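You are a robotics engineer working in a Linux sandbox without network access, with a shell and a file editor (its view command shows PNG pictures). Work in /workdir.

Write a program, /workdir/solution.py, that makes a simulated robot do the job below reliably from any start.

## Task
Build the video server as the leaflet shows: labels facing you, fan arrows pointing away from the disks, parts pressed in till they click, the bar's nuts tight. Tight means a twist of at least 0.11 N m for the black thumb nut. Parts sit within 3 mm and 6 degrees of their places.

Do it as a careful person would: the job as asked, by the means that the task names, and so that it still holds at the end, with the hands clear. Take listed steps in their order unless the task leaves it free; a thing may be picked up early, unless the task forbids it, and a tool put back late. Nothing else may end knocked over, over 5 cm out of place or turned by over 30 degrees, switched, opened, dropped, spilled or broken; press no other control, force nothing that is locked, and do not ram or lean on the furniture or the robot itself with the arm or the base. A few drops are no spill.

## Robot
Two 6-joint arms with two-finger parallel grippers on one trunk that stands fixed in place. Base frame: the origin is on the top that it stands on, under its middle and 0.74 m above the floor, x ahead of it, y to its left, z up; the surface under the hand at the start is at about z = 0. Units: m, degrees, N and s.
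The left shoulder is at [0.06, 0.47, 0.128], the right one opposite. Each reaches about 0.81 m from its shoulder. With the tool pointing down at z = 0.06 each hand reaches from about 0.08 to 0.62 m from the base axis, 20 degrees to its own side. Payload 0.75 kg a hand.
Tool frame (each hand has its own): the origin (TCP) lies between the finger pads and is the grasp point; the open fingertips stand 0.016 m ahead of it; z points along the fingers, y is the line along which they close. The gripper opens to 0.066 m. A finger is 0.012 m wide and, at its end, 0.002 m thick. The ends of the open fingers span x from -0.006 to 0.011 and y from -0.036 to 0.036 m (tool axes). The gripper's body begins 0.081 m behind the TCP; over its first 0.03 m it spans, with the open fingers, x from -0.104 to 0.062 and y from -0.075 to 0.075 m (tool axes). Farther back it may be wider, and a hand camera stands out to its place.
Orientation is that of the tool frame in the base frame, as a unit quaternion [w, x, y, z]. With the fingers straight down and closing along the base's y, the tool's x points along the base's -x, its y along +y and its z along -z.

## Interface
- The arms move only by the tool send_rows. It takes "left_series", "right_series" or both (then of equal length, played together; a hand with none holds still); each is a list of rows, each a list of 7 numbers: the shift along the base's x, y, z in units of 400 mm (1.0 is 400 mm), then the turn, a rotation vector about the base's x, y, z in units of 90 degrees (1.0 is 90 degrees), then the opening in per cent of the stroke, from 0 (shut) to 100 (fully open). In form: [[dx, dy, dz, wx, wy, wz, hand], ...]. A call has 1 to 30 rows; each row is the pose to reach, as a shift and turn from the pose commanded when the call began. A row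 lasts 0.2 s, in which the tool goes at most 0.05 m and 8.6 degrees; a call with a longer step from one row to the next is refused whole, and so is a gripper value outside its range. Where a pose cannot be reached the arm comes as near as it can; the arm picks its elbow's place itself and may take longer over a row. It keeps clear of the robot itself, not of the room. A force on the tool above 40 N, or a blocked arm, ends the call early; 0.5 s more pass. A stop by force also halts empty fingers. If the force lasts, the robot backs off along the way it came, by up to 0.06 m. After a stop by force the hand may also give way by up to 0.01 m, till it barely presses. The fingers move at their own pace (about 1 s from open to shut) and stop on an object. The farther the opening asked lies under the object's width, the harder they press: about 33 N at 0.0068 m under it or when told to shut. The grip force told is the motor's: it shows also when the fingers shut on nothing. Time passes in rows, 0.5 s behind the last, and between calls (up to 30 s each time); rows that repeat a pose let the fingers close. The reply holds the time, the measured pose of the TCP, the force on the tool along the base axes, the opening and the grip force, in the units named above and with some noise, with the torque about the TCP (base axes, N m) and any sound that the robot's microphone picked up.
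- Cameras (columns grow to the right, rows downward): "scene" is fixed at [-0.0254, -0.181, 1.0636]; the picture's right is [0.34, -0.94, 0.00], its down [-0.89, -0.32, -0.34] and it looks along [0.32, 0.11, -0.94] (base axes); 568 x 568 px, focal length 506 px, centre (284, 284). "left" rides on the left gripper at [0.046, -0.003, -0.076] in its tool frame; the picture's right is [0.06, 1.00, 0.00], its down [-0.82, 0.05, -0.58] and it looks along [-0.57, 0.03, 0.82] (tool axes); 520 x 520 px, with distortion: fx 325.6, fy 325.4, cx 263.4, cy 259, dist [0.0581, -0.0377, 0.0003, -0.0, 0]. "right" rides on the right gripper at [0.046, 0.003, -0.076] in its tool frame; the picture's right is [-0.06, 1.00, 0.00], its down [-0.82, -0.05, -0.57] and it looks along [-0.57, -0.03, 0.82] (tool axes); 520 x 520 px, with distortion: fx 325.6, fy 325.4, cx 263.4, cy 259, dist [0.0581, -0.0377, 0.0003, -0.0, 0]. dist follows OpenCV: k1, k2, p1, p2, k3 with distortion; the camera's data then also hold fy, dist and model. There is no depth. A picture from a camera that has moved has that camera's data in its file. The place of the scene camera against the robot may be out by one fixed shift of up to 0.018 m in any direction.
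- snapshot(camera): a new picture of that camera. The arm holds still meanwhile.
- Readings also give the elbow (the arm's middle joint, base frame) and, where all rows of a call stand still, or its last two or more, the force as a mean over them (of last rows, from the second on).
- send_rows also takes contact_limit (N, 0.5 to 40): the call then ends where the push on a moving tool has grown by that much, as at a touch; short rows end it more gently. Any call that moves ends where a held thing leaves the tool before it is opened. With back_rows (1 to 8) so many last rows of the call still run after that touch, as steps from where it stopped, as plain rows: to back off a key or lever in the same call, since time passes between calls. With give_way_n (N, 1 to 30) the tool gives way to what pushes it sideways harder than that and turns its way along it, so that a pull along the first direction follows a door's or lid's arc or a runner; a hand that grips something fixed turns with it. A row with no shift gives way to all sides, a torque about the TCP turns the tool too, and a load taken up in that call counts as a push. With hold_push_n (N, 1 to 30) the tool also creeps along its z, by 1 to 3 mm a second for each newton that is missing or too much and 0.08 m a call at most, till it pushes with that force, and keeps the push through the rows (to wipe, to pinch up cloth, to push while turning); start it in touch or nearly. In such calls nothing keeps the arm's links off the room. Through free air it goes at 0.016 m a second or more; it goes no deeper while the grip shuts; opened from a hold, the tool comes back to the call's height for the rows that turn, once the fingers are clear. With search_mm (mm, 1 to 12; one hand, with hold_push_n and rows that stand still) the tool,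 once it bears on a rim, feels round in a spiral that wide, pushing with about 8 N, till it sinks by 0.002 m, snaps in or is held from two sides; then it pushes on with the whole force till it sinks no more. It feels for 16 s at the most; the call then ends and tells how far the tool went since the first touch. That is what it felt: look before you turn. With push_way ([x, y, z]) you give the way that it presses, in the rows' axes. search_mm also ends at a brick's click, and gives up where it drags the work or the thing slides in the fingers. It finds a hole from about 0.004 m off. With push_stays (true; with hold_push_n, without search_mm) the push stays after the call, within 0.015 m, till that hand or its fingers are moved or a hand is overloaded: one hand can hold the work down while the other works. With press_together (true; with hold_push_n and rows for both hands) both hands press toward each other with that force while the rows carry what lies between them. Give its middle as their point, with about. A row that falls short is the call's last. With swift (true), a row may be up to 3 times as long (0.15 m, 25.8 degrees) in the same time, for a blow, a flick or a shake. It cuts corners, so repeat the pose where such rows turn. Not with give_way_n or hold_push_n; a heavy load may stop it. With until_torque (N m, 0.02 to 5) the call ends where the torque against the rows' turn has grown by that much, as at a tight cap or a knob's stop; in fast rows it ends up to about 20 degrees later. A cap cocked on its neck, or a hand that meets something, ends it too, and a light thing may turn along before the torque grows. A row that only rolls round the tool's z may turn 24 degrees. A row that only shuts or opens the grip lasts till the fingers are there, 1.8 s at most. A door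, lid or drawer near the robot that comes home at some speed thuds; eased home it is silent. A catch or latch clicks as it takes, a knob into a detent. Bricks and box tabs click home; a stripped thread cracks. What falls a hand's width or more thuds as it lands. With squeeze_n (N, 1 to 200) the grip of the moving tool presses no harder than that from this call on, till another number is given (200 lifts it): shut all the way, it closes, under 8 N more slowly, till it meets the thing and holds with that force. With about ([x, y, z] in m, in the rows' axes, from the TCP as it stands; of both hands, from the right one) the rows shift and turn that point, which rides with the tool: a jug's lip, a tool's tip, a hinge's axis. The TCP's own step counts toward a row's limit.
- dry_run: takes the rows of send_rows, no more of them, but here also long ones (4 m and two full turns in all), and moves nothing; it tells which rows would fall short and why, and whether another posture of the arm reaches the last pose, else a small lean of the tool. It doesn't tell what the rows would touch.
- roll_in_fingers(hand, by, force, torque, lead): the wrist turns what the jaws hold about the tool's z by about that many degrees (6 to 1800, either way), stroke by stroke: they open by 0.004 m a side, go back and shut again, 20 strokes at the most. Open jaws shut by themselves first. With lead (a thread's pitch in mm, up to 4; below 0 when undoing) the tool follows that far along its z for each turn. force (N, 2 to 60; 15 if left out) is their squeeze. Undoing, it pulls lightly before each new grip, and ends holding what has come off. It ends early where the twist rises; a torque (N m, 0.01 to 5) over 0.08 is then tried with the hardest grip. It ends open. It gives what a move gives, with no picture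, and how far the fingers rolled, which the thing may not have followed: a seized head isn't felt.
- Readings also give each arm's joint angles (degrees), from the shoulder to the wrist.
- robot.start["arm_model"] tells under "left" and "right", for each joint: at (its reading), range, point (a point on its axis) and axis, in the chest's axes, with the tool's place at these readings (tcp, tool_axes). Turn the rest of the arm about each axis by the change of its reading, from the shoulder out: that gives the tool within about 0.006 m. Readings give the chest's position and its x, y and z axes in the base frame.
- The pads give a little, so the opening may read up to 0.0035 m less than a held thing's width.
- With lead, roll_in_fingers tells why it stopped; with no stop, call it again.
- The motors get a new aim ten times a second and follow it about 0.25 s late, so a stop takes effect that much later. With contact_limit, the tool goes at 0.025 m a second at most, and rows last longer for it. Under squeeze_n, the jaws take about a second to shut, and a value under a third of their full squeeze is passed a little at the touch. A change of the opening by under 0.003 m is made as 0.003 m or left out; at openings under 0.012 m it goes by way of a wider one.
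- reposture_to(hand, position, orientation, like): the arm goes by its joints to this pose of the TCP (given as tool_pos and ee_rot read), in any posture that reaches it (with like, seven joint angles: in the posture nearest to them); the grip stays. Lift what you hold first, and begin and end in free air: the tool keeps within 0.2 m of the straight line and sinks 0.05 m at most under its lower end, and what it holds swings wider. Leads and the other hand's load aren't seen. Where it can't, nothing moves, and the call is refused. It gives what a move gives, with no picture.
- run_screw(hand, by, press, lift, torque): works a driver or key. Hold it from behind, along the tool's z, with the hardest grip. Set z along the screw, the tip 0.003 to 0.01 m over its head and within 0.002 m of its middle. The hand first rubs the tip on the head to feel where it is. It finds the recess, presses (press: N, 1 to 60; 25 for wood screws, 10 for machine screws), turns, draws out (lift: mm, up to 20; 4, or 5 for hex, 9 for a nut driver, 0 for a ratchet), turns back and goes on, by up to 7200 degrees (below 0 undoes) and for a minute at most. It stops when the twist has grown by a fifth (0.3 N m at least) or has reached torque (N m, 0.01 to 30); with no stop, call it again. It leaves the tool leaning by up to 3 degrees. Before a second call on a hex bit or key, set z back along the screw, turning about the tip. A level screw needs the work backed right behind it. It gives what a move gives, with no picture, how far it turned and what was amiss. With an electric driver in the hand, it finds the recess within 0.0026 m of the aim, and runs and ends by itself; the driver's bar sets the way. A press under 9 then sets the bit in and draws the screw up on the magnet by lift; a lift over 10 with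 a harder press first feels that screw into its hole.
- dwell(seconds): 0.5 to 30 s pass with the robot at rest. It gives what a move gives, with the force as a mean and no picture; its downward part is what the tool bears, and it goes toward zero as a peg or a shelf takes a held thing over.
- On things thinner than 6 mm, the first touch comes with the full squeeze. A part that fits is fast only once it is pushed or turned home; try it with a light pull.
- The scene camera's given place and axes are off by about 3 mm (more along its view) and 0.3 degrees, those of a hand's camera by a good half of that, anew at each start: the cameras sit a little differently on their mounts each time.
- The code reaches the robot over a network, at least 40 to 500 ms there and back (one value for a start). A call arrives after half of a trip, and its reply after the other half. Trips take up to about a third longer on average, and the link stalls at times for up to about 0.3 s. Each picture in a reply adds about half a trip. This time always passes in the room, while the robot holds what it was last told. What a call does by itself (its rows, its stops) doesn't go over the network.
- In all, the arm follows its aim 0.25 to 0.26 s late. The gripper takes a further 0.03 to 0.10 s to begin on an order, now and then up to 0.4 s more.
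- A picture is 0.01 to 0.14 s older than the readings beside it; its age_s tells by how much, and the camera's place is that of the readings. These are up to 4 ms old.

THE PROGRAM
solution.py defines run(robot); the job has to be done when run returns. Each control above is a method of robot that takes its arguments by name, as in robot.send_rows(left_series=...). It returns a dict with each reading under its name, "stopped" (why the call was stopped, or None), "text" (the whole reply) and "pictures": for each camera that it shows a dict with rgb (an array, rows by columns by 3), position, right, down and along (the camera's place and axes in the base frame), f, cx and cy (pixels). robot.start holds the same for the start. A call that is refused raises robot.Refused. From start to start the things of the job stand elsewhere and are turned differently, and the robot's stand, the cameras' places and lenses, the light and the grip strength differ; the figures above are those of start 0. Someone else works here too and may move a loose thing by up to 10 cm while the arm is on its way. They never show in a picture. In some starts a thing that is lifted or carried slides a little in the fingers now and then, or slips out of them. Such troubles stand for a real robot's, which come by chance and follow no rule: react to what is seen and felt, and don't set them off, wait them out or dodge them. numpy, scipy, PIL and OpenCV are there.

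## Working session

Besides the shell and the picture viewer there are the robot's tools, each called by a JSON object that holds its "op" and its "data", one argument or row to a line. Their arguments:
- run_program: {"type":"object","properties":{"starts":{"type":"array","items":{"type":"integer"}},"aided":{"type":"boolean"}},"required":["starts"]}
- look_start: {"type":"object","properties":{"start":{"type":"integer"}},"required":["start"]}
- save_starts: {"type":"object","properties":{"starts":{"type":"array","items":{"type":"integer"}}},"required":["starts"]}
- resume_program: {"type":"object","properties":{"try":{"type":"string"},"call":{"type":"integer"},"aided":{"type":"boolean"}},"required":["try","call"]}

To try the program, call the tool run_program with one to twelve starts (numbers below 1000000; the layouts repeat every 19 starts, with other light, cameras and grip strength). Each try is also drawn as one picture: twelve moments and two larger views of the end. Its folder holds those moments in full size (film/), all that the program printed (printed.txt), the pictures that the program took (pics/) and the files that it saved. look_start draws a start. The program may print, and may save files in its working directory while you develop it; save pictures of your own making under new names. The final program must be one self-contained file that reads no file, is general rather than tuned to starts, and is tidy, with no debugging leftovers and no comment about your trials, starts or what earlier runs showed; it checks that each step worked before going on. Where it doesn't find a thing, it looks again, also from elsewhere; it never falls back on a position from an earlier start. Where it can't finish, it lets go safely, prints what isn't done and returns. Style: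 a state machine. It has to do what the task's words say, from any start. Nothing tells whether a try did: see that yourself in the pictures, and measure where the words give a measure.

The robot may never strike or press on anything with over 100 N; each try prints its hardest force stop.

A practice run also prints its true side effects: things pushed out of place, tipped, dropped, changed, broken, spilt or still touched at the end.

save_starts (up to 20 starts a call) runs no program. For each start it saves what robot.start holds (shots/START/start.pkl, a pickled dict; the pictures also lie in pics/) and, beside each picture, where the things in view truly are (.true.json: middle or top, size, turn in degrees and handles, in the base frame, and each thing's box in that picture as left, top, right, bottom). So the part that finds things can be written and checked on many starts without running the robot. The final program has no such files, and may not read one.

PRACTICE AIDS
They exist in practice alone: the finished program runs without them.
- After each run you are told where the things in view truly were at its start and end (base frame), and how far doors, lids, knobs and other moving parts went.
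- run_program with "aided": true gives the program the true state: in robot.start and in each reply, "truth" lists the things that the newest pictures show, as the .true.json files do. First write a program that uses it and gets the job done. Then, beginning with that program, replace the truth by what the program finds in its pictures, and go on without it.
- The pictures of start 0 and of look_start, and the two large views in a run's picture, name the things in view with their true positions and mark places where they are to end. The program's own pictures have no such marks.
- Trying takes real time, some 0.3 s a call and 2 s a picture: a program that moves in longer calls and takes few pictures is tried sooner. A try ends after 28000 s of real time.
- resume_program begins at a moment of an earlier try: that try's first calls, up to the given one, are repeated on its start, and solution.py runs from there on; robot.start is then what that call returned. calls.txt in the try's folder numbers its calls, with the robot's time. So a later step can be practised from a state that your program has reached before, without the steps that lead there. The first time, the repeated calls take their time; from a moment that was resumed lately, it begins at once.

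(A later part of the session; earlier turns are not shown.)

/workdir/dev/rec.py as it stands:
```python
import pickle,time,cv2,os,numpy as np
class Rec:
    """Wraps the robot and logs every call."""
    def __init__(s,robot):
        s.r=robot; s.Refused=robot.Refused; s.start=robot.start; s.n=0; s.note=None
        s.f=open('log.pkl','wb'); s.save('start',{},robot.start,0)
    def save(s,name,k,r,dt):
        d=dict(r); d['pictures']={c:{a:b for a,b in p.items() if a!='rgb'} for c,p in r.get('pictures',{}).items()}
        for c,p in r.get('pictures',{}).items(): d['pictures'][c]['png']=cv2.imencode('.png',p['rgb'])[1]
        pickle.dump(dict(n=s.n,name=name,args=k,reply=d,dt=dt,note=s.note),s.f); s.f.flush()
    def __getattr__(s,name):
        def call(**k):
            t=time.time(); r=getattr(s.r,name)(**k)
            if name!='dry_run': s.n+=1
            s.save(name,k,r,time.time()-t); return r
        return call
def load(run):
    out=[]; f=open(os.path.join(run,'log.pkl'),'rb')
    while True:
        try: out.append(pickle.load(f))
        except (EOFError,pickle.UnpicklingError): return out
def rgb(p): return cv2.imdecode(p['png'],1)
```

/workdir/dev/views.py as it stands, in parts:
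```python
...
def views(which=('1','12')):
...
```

View /workdir/v/a.png

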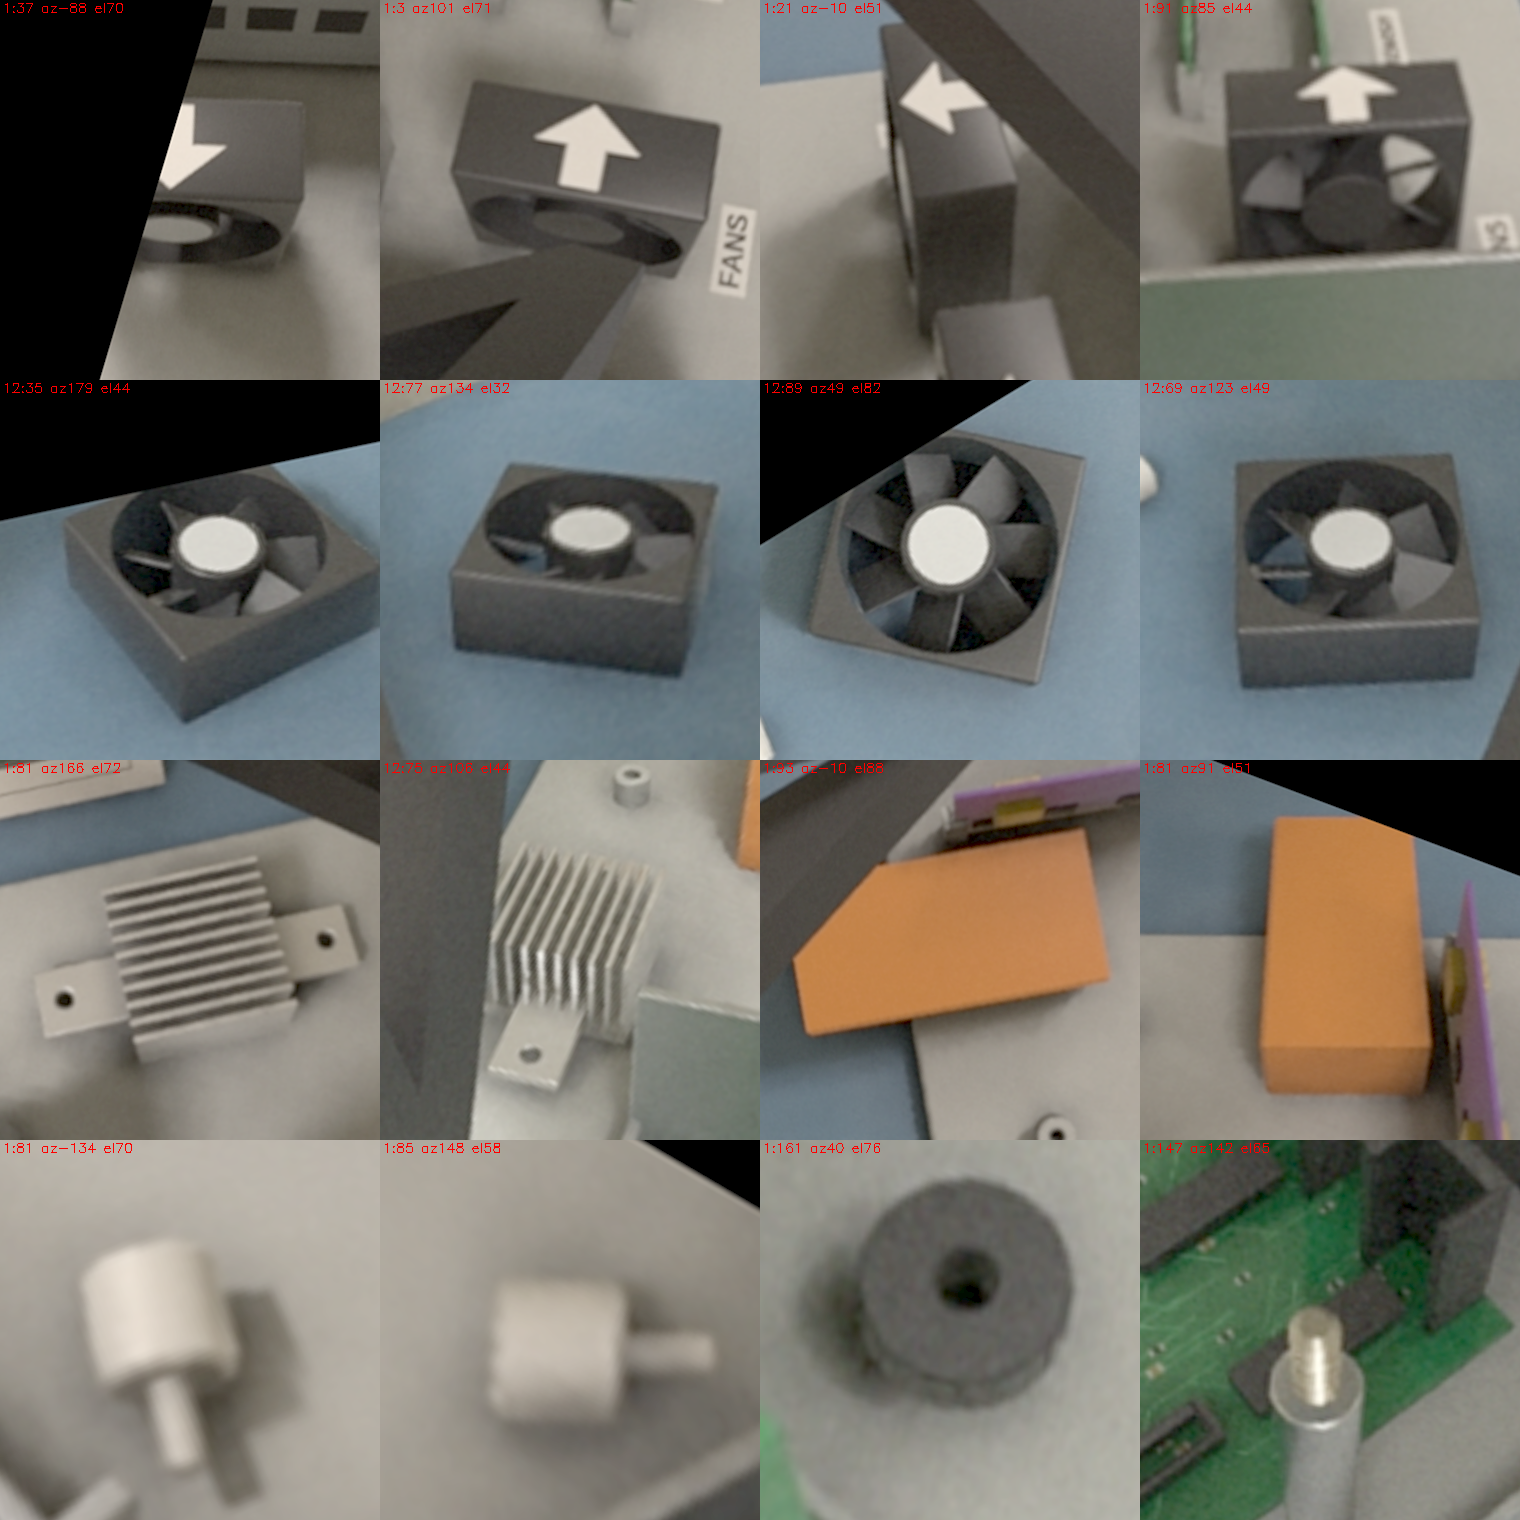

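```bash
mkdir -p /workdir/src; cd /workdir/src; cat > a_math.py <<'E'
import os

os.environ.setdefault("OPENBLAS_NUM_THREADS", "1")

import cv2
import numpy as np
from scipy.spatial.transform import Rotation

cv2.setNumThreads(1)


# ----------------------------------------------------------------------------
# Poses: 4 x 4 matrices, lengths in mm, angles in degrees
# ----------------------------------------------------------------------------

rad, deg, norm, inv = np.radians, np.degrees, np.linalg.norm, np.linalg.inv
X, Y, Z = np.eye(3)


def shift(x=0.0, y=0.0, z=0.0):
    pose = np.eye(4)
    pose[:3, 3] = x, y, z
    return pose


def turn(vector):
    pose = np.eye(4)
    pose[:3, :3] = cv2.Rodrigues(rad(np.asarray(vector, float)))[0]
    return pose


def rx(angle):
    return turn(angle * X)


def ry(angle):
    return turn(angle * Y)


def rz(angle):
    return turn(angle * Z)


def turn_of(pose):
    return deg(Rotation.from_matrix(pose[:3, :3]).as_rotvec())


def yaw_of(vector):
    return deg(np.arctan2(vector[1], vector[0]))


def wrap(angle, period=360):
    return (angle + period / 2) % period - period / 2


def unit(vector):
    return vector / np.maximum(norm(vector, axis=-1, keepdims=True), 1e-9)


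def apply(pose, points):
    return np.asarray(points, float) @ pose[:3, :3].T + pose[:3, 3]


def placed(pose, point):
    """The pose with its origin put at the point."""
    pose = pose.copy()
    pose[:3, 3] = point
    return pose


def nudged(pose, step):
    """The pose shifted and turned about its own origin, in the outer axes."""
    return placed(turn(step[3:]) @ pose, pose[:3, 3] + step[:3])


def step_between(a, b):
    """The step with which nudged(a, step) is b."""
    return np.r_[b[:3, 3] - a[:3, 3], turn_of(b @ inv(a))]


def gap_between(a, b):
    step = step_between(a, b)
    return norm(step[:3]), norm(step[3:])


def spread(*sigmas):
    return np.diag(np.square(np.array(sigmas, float)))


E
cat > b_solids.py <<'E'
# ----------------------------------------------------------------------------
# Shapes made of convex solids
# ----------------------------------------------------------------------------

class Solid:
    """A convex solid between two matching polygons."""

    def __init__(self, low, high, colour, smooth=False):
        n = len(low)
        self.corners = np.vstack([low, high]).astype(float)
        self.colour = np.array(colour, float)
        faces = [(i, (i + 1) % n, n + (i + 1) % n, n + i) for i in range(n)]
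        faces += [range(n), range(n, 2 * n)]
        middle = self.corners.mean(0)
        planes = []
        for face in faces:
            points = self.corners[list(face)]
            normal = unit(np.cross(points, np.roll(points, -1, 0)).sum(0))
            normal *= np.sign(normal @ (points.mean(0) - middle))
            planes.append(np.r_[normal, normal @ points.mean(0)])
        self.planes = np.array(planes)
        self.edges = []
        for i in range(n):
            j = (i + 1) % n
            self.edges += [(i, j, i, n, False), (n + i, n + j, i, n + 1, False),
                           (j, n + j, i, j, smooth)]


def prism(outline, span, colour, axis=2, smooth=False):
    """An outline in the two other axes, drawn out along the given axis."""
    low, high = (np.insert(np.array(outline, float), axis, end, 1) for end in span)
    return Solid(low, high, colour, smooth)


def box(xs, ys, zs, colour):
    outline = [(xs[0], ys[0]), (xs[1], ys[0]), (xs[1], ys[1]), (xs[0], ys[1])]
    return prism(outline, zs, colour)


def rod(centre, diameter, span, colour, axis=2):
    angles = np.linspace(0, 2 * np.pi, 20, endpoint=False)
    outline = np.c_[np.cos(angles), np.sin(angles)] * diameter * 0.504 + centre
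    return prism(outline, span, colour, axis, smooth=True)


def around(centre, size):
    return centre - size / 2, centre + size / 2


def walls(xs, ys, zs, thickness, colour):
    """Four walls with these outer bounds."""
    inner = xs[0] + thickness, xs[1] - thickness
    return [box((xs[0], inner[0]), ys, zs, colour), box((inner[1], xs[1]), ys, zs, colour),
            box(inner, (ys[0], ys[0] + thickness), zs, colour),
            box(inner, (ys[1] - thickness, ys[1]), zs, colour)]


class Shape:
    """Solids, with points sampled along their edges. Those in plain only hide others."""

    def __init__(self, solids, spacing=2.0, plain=()):
        self.solids = list(solids) + list(plain)
        self.corners = np.vstack([s.corners for s in self.solids])
        self.starts = np.cumsum([0] + [len(s.corners) for s in self.solids[:-1]])
        self.low, self.high = self.corners.min(0), self.corners.max(0)
        rows = [np.zeros((0, 16))]
        for k, solid in enumerate(solids):
            for i, j, f, g, smooth in solid.edges:
                a, b = solid.corners[[i, j]]
                if norm(b - a) < 0.5:
                    continue
                n = max(1, int(norm(b - a) / spacing))
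                points = a + np.outer((np.arange(n) + 0.5) / n, b - a)
                rest = np.r_[unit(b - a), solid.planes[f, :3], solid.planes[g, :3], smooth, k, f, g]
                rows.append(np.c_[points, np.tile(rest, (n, 1))])
        rows = np.vstack(rows)
        self.points, self.tangents = rows[:, :3], rows[:, 3:6]
        self.sides, self.smooth = rows[:, 6:12].reshape(-1, 2, 3), rows[:, 12] > 0
        self.owner = rows[:, 13:].astype(int)


class Body:
    """A shape at a pose."""

    def __init__(self, shape, pose):
        self.shape, self.pose = shape, pose


E
cat > d_vision.py <<'E'
# ----------------------------------------------------------------------------
# Pictures, and fitting shapes to their edges
# ----------------------------------------------------------------------------

class View:
    """A picture with its lens and the camera's pose."""

    def __init__(self, picture, pose):
        self.rgb, self.pose = picture["rgb"], pose
        self.focal = np.array([picture["f"], picture.get("fy", picture["f"])], float)
        self.centre = np.array([picture["cx"], picture["cy"]], float)
        self.lens = np.array(picture.get("dist", np.zeros(5)), float)
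        self.size = np.array(self.rgb.shape[1::-1])

    def bend(self, xy):
        x, y = xy[..., 0], xy[..., 1]
        k1, k2, p1, p2, k3 = self.lens
        r = np.minimum(x * x + y * y, 1.8)
        radial = 1 + r * (k1 + r * (k2 + r * k3))
        return np.stack([x * radial + 2 * p1 * x * y + p2 * (r + 2 * x * x),
                         y * radial + 2 * p2 * x * y + p1 * (r + 2 * y * y)], -1)

    def pixels(self, xy):
        return self.bend(xy) * self.focal + self.centre

    def slopes(self, pixels):
        bent = (np.asarray(pixels, float) - self.centre) / self.focal
        xy = bent
        for _ in range(4):
            xy = xy + bent - self.bend(xy)
        return xy

    def project(self, points):
        local = apply(inv(self.pose), points)
        return self.pixels(local[..., :2] / np.maximum(local[..., 2:], 1.0))

    def inside(self, pixels, margin=0):
        return np.all((pixels >= margin) & (pixels <= self.size - 1 - margin), -1)

    def rays(self, pixels):
        xy = self.slopes(pixels)
        return np.concatenate([xy, np.ones_like(xy[..., :1])], -1) @ self.pose[:3, :3].T

    def on_level(self, pixels, height):
        rays, eye = self.rays(pixels), self.pose[:3, 3]
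        return eye + rays * (height - eye[2]) / np.minimum(rays[..., 2:], -1e-3)

    def smoothed(self, sigma):
        return cv2.GaussianBlur(self.rgb.astype(np.float32), (0, 0), sigma)

    def cast(self, scene, xy):
        """For rays of these slopes: the depth, the body hit and its colour."""
        xy = xy.astype(np.float32)
        order = np.argsort(xy[:, 0])
        x, y = xy[order].T
        rays = np.stack([x, y, np.ones_like(x)])
        depth = np.full(len(x), np.inf, np.float32)
        hit = np.full(len(x), -1)
        colour = np.full((len(x), 3), np.nan, np.float32)
        for index, body in enumerate(scene):
            shape, local = body.shape, inv(self.pose) @ body.pose
            corners = apply(local, shape.corners)
            flat = corners[:, :2] / np.maximum(corners[:, 2:], 1e-3)
            low, high = np.minimum.reduceat(flat, shape.starts), np.maximum.reduceat(flat, shape.starts)
            ahead = np.maximum.reduceat(corners[:, 2], shape.starts) > 0
            first, last = np.searchsorted(x, low[:, 0]), np.searchsorted(x, high[:, 0])
            for k in np.flatnonzero(ahead & (last > first)):
                band = y[first[k]:last[k]]
                ids = first[k] + np.flatnonzero((band > low[k, 1]) & (band < high[k, 1]))
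                if not len(ids):
                    continue
                solid = shape.solids[k]
                normals = solid.planes[:, :3] @ local[:3, :3].T
                offsets = solid.planes[:, 3] + normals @ local[:3, 3]
                front = offsets < 0
                if not front.any():
                    continue
                nearness = (normals / offsets[:, None]).astype(np.float32) @ rays[:, ids]
                enter, leave = nearness[front].min(0), nearness[~front].max(0, initial=1e-9)
                got = (enter > leave) & (enter * depth[ids] > 1)
                face = nearness[front][:, got].argmin(0)
                shade = 0.7 + 0.3 * solid.planes[front, :3] @ body.pose[2, :3]
                ids = ids[got]
                depth[ids], hit[ids] = 1 / enter[got], index
                colour[ids] = shade[face, None] * solid.colour
        back = np.argsort(order)
        return depth[back], hit[back], colour[back]

    def sees(self, scene, points, slack=1.0):
        local = apply(inv(self.pose), points)
        xy = local[:, :2] / np.maximum(local[:, 2:], 1.0)
        return ((local[:, 2] > 1) & self.inside(self.pixels(xy), 3)
                & (self.cast(scene, xy)[0] > local[:, 2] - slack))


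def sample(image, pixels):
    pixels = pixels.astype(np.float32)
    flat = pixels.reshape(len(pixels), -1, 2)
    values = cv2.remap(image, flat[..., 0], flat[..., 1], cv2.INTER_LINEAR, borderMode=cv2.BORDER_REPLICATE)
    return values.reshape(pixels.shape[:-1] + image.shape[2:])


class Edges:
    """How well a picture shows the edges of some bodies, as they are shifted sideways.

    Across each edge the expected run of colours is compared with the picture. The bodies
    are taken to move together, by a step about the pivot."""

    HALF = 7

    def __init__(self, view, scene, bodies, pivot, reach=5.0, grain=1.0, most=700, within=None):
        self.count = 0
        self.pitch = pitch = 0.5 * grain
        eye, to_camera = view.pose[:3, 3], inv(view.pose)
        points, tangents, self.origin = [], [], []
        for index, body in enumerate(bodies):
            shape = body.shape
            facing = np.einsum("nkj,nj->nk", shape.sides, apply(inv(body.pose), eye) - shape.points) > 0
            ids = np.flatnonzero(np.where(shape.smooth, facing[:, 0] != facing[:, 1], facing.any(1)))
            points.append(apply(body.pose, shape.points[ids]))
            tangents.append(shape.tangents[ids] @ body.pose[:3, :3].T)
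            self.origin.append(np.c_[np.full(len(ids), index), ids])
        points, tangents, self.origin = np.vstack(points), np.vstack(tangents), np.vstack(self.origin)
        ids = np.flatnonzero(view.inside(view.project(points), 3 + 3 * grain))
        if within:
            ids = ids[norm(points[ids] - pivot, axis=1) < within]
        ids = ids[np.random.default_rng(0).permutation(len(ids))[:4 * most]]
        ids = ids[view.sees(scene, points[ids], 0.4)][:int(1.6 * most)]
        if not len(ids):
            return
        local, along = apply(to_camera, points[ids]), tangents[ids] @ view.pose[:3, :3]
        xy = local[:, :2] / local[:, 2:]
        way = unit(along[:, :2] - xy * along[:, 2:])
        across = way[:, ::-1] * [-1, 1]
        pixel = 1 / view.focal[0]

        # The expected profiles, blurred like the picture.
        spots = (np.arange(-self.HALF - 3, self.HALF + 3) + 0.5) * pitch
        colours = view.cast(scene, (xy[:, None] + across[:, None] * spots[:, None] * pixel).reshape(-1, 2))[2]
        jumps = np.diff(colours.reshape(len(ids), -1, 3), axis=1)
        own = norm(jumps[:, self.HALF + 2], axis=1)
        keep = np.flatnonzero((own > 9) & np.isfinite(jumps).all((1, 2)))[:most]
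        if not len(keep):
            return
        lag = np.arange(-self.HALF - 2, self.HALF + 3)
        kernel = np.exp(-0.5 * ((lag[2:-2, None] - lag) / 2.2) ** 2)
        window = np.exp(-0.5 * (lag[2:-2] / 4.5) ** 2)
        expected = np.einsum("ij,njc->nic", kernel / kernel[self.HALF].sum(), jumps[keep])
        ids, local, xy, way, across = ids[keep], local[keep], xy[keep], way[keep], across[keep]

        # The profiles in the picture, and their likeness to the expected ones at each shift.
        span = int(np.ceil(reach / pitch))
        spots = (np.arange(-self.HALF - span - 1, self.HALF + span + 1) + 0.5) * pitch * pixel
        lines = xy[:, None] + across[:, None] * spots[:, None]
        image = view.smoothed(0.65 * grain)
        seen = sum(sample(image, view.pixels(lines + way[:, None] * k * grain * pixel)) for k in (-1.2, 0, 1.2)) / 3
        seen = np.lib.stride_tricks.sliding_window_view(np.diff(seen, axis=1), 2 * self.HALF + 1, axis=1)
        strength = np.sqrt(np.einsum("nic,i->n", expected ** 2, window))
        energy = np.einsum("nsci,nsci,i->ns", seen, seen, window.astype(np.float32))
        overlap = np.einsum("nsci,nic->ns", seen, (expected * window[:, None]).astype(np.float32))
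        floor = 2.5 ** 2 + (0.12 * strength) ** 2
        self.likeness = overlap / strength[:, None] / np.sqrt(energy + floor[:, None])
        self.shifts = np.arange(-span, span + 1) * pitch
        self.weight = np.minimum(own[keep] / 45, 1.0)
        self.count, self.origin, self.points = len(ids), self.origin[ids], points[ids]
        self.image_points, self.across = view.pixels(xy), across
        pull = np.c_[across, -(across * xy).sum(1)] / local[:, 2:] / pixel @ view.pose[:3, :3].T
        self.jacobian = np.c_[pull, rad(np.cross(self.points - pivot, pull))]

    def likeness_at(self, steps):
        """Each edge's likeness after each of these steps."""
        index = np.rint((self.jacobian @ steps.T - self.shifts[0]) / self.pitch).astype(int)
        values = np.take_along_axis(self.likeness, np.clip(index, 0, len(self.shifts) - 1), 1)
        return np.where((index >= 0) & (index < len(self.shifts)), values, 0)

    def merit(self, steps):
        return self.weight @ np.maximum(self.likeness_at(steps), 0) ** 2

    def offsets(self, step, sigma):
        """Where each edge is found near its place after the step, and how surely."""
        now = self.jacobian @ step
        odds = np.exp(12 * (self.likeness - 0.55) - 0.5 * ((self.shifts - now[:, None]) / sigma) ** 2)
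        total = odds.sum(1) + 1e-12
        found = odds @ self.shifts / total
        return found, self.weight * total / (total + 3) / (1 + ((found - now) / sigma) ** 2)


class Fit:
    """The step that lays edges on a picture, its information and the share of edges found."""

    def __init__(self, edge_sets, prior, start=None, search=0):
        edge_sets = [e for e in edge_sets if e.count]
        self.step, self.information = np.zeros(6), np.zeros((6, 6))
        self.share, self.count = 0.0, sum(e.weight.sum() for e in edge_sets)
        if not edge_sets:
            return
        centre = np.zeros(6) if start is None else start
        stiffness, step = inv(prior), np.zeros(6)
        if search:
            step = self.best_guess(edge_sets, prior, search)
        for sigma in (4, 3, 2.5, 2, 2, 2):
            information, pull = np.zeros((6, 6)), np.zeros(6)
            for e in edge_sets:
                found, weight = e.offsets(step, sigma * e.pitch)
                weight = weight / (1.6 * e.pitch) ** 2 / np.sqrt(1 + e.count / 60)
                information += e.jacobian.T * weight @ e.jacobian
                pull += e.jacobian.T * weight @ found
            step = np.linalg.solve(information + stiffness, pull + stiffness @ centre)
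        self.step, self.information = step, information
        self.share = sum(e.weight @ np.clip(e.likeness_at(step[None])[:, 0] * 2.5 - 0.75, 0, 1)
                         for e in edge_sets) / self.count

    @staticmethod
    def best_guess(edge_sets, prior, tries):
        rng, root = np.random.default_rng(1), np.linalg.cholesky(prior)
        steps = np.vstack([np.zeros(6), rng.normal(size=(tries, 6)) @ root.T])
        for scale in (0.4, 0.2, 0.1, 0):
            merit = sum(e.merit(steps) for e in edge_sets)
            merit *= 1 - 0.01 * (np.linalg.solve(root, steps.T) ** 2).sum(0)
            best = steps[np.argsort(-merit)[:8]]
            steps = np.vstack([best, np.repeat(best, tries // 16, 0)
                               + scale * rng.normal(size=(8 * (tries // 16), 6)) @ root.T])
        return best[0]


E
cat > c_models.py <<'E'
# ----------------------------------------------------------------------------
# The kit. Its frame lies on the table under the middle of the chassis, x away
# from the robot and y toward the disks.
# ----------------------------------------------------------------------------

TABLE, BOARD, STEEL, WHITE = (58, 80, 100), (132, 130, 122), (128, 128, 126), (190, 185, 172)
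BLACK, SOOT, GREEN, ORANGE = (34, 32, 33), (12, 12, 12), (26, 76, 36), (170, 80, 28)
GOLD, PURPLE, METAL, HOLDER = (140, 112, 48), (90, 45, 125), (158, 155, 146), (125, 124, 120)
UNKNOWN = (np.nan,) * 3

BOARD_TOP, FLOOR, PCB = 8.0, 11.0, 14.0
PCB_Y, CPU_X, PIN_SPAN = -92.0, -64.0, 36.0
MEMORY_XS, CARD_X, POWER_X = (-15.0, 13.0), 43.0, 78.0
FAN_XS, FAN_Y = (-42.0, 42.0), -7.0
DISK_XS, DISK_Y = (-54.0, -18.0, 18.0, 54.0), 82.0
STUD_X, POST_TOP, STUD_TOP = 85.0, 92.0, 108.0


def card_slot(x, length):
    solids = [box(around(x, 8), around(PCB_Y, length + 2), (PCB, 21), BLACK)]
    for end in (-1, 1):
        solids.append(box(around(x, 8), around(PCB_Y + end * (length / 2 + 1), 6), (PCB, 28), WHITE))
    return solids


def channel(x, y, end, width, depth, zs, wall, colour):
    """A U that takes the end of a flat part; (x, y) is the middle of its outer back."""
    solids = [box(around(x, width), sorted((y, y - end * wall)), zs, colour)]
    for side in (-1, 1):
        solids.append(box(around(x + side * (width - wall) / 2, wall),
                          sorted((y - end * wall, y - end * depth)), zs, colour))
    return solids


def kit_shape():
    solids = [box((-130, 170), (-380, 380), (0, BOARD_TOP), BOARD),
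              box((-101, 101), (150, 157), (BOARD_TOP, 75), BLACK),
              box((-100, 100), (-150, -148), (BOARD_TOP, 70), STEEL),
              box((-94, 94), (-147, -37), (FLOOR, PCB), GREEN),
              box((-72, 72), (26, 138), (FLOOR, PCB), GREEN),
              box(around(CPU_X, 28), around(PCB_Y, 28), (PCB, 19), (150, 135, 112))]
    solids += walls(around(CPU_X, 46), around(PCB_Y, 46), (PCB, 22), 2.6, WHITE)
    for side in (-1, 1):
        centre = CPU_X, PCB_Y + side * PIN_SPAN
        solids += [rod(centre, 10, (PCB, 21), WHITE), rod(centre, 4.5, (21, 21.05), SOOT),
                   box(around(side * 99, 2), (-148, 150), (BOARD_TOP, 24), STEEL)]
    for x in MEMORY_XS:
        solids += card_slot(x, 68)
    solids += card_slot(CARD_X, 92)
    solids += walls(around(POWER_X, 32), around(PCB_Y, 98), (PCB, 26), 2.6, BLACK)
    for x in FAN_XS:
        solids += walls(around(x, 66), around(FAN_Y, 31), (FLOOR, 26), 2.6, BLACK)
    for x in DISK_XS:
        solids += [box(around(x, 10), (DISK_Y - 42, DISK_Y - 6), (PCB, 20), BLACK),
                   box(around(x, 9), (DISK_Y + 2, DISK_Y + 40), (PCB, 20), BLACK)]
        for end in (-1, 1):
            solids += channel(x, DISK_Y + end * 53, end, 21, 13, (PCB, 45), 2.6, BLACK)
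    for x, y, length in ((-104, -205, 24), (-104, 205, 20), (-82, -305, 37), (-81, 305, 30)):
        solids.append(box(around(x, 9), around(y, length), (BOARD_TOP, 8.1), (175, 172, 160)))
    for side in (-1, 1):
        solids += [rod((side * STUD_X, DISK_Y), 5, (POST_TOP, STUD_TOP), (160, 145, 110))]
    plain = [box((-100, 100), (-150, 150), (BOARD_TOP, FLOOR), STEEL),
             box((-700, 420), (-700, 700), (-20, 0), TABLE)]
    plain += [rod((side * STUD_X, DISK_Y), 9, (FLOOR, POST_TOP), UNKNOWN) for side in (-1, 1)]
    return Shape(solids, 3.0, plain)


KIT = kit_shape()


E
cd ../dev; cat > lib.py <<'E'
import glob as _g
for _f in sorted(_g.glob('/workdir/src/*.py')): exec(compile(open(_f).read(),_f,'exec'))
np.set_printoptions(suppress=True,precision=2,linewidth=170)
def render(view,scene,step=1):
    u,v=np.meshgrid(np.arange(0,view.size[0],step),np.arange(0,view.size[1],step))
    d,h,c=view.cast(scene,view.slopes(np.stack([u,v],-1).reshape(-1,2)))
    return np.nan_to_num(c.reshape(u.shape+(3,)),nan=60).clip(0,255).astype(np.uint8)
def overlay(view,scene,bodies=None,scale=2,crop=None,gamma=0.6,label=None):
    im=cv2.resize(view.rgb,None,fx=scale,fy=scale,interpolation=cv2.INTER_CUBIC); im=np.ascontiguousarray((255*(im/255.)**gamma).astype(np.uint8)[...,::-1])
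    e=Edges(view,scene,scene if bodies is None else bodies,np.zeros(3),most=4000)
    if e.count:
        l=e.likeness_at(np.zeros((1,6)))[:,0]
        for p,a in zip(e.image_points,l): cv2.circle(im,tuple((((p+.5)*scale-.5)*8).astype(int)),7,(0,255,255) if a>0.55 else (0,0,255),-1,cv2.LINE_AA,3)
    if crop is not None:
        c,h=crop; c=view.project(np.array(c,float)); im=cv2.getRectSubPix(im,(int(2*h*scale),)*2,tuple(((c+.5)*scale-.5).tolist()))
    im=np.ascontiguousarray(im[::-1,::-1])
    if label: cv2.putText(im,str(label),(2,14),0,.5,(255,0,255))
    return im
def sheet(ims,cols,path='/workdir/v/a.png'):
    ims=list(ims)
    while len(ims)%cols: ims.append(np.zeros_like(ims[0]))
    cv2.imwrite(path,np.vstack([np.hstack(ims[i:i+cols]) for i in range(0,len(ims),cols)]))
E
cat > geo.py <<'E'
from lib import *
import views as vw,time,pickle
def getviews():
    V=vw.views()
    for v in V:
        T=np.eye(4);T[:3,:3]=v['R'];T[:3,3]=v['c']
        rgb=v['rgb']; v['view']=View(dict(rgb=rgb,f=325.6,fy=325.4,cx=263.4,cy=259,dist=vw.Dc),T)
    return V
def masked(v,e):
    if e.count: e.weight*=sample(v['mask'],e.image_points[None])[0]
    return e
def regauge(V,G):
    for v in V: v['view'].pose=G[v['run']]@v['view'].pose; v['R']=v['view'].pose[:3,:3]; v['c']=v['view'].pose[:3,3]
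if __name__=='__main__':
    V=getviews(); kit=Body(KIT,np.eye(4)); G={}
    for k in ('1','12'):
        W=[v for v in V if v['run']==k]; G[k]=np.eye(4)
        for grain,reach in ((3,14),(1.5,6),(1,4)):
            t=time.time(); E=[masked(v,Edges(v['view'],[kit],[kit],np.zeros(3),reach,grain)) for v in W]
            f=Fit(E,spread(4,4,4,.5,.5,.5),search=200 if grain==3 else 0); print(k,f.step,f.share,(time.time()-t)/len(W))
            g=inv(nudged(np.eye(4),f.step)); regauge(W,{k:g}); G[k]=g@G[k]
    pickle.dump(G,open('gauge.pkl','wb'))
    sheet([overlay(v['view'],[kit],scale=1.6) for v in V if (v['run'],v['n']) in (('12',57),('1',107),('12',53),('1',91))],2)
E
python3 geo.py
```

```text
1 [-3.19 -0.44  1.8   0.33  0.27 -0.15] 0.6096211916264509 0.02514774659100701
1 [ 0.   -0.06 -0.33  0.03 -0.13  0.03] 0.5081630255850592 0.020847054088816923
1 [ 0.05 -0.16 -0.37 -0.02 -0.08 -0.01] 0.4619348985471454 0.01967736552743351
12 [ 2.5  -1.67  0.68  0.16  0.41 -0.7 ] 0.6503806656600717 0.024195104405499886
12 [-0.15  0.05  0.3  -0.07  0.06 -0.01] 0.5490903537127634 0.020554463068644207
12 [-0.11  0.14  0.27 -0.09  0.14 -0.03] 0.5062015689466154 0.019780476888020832
```

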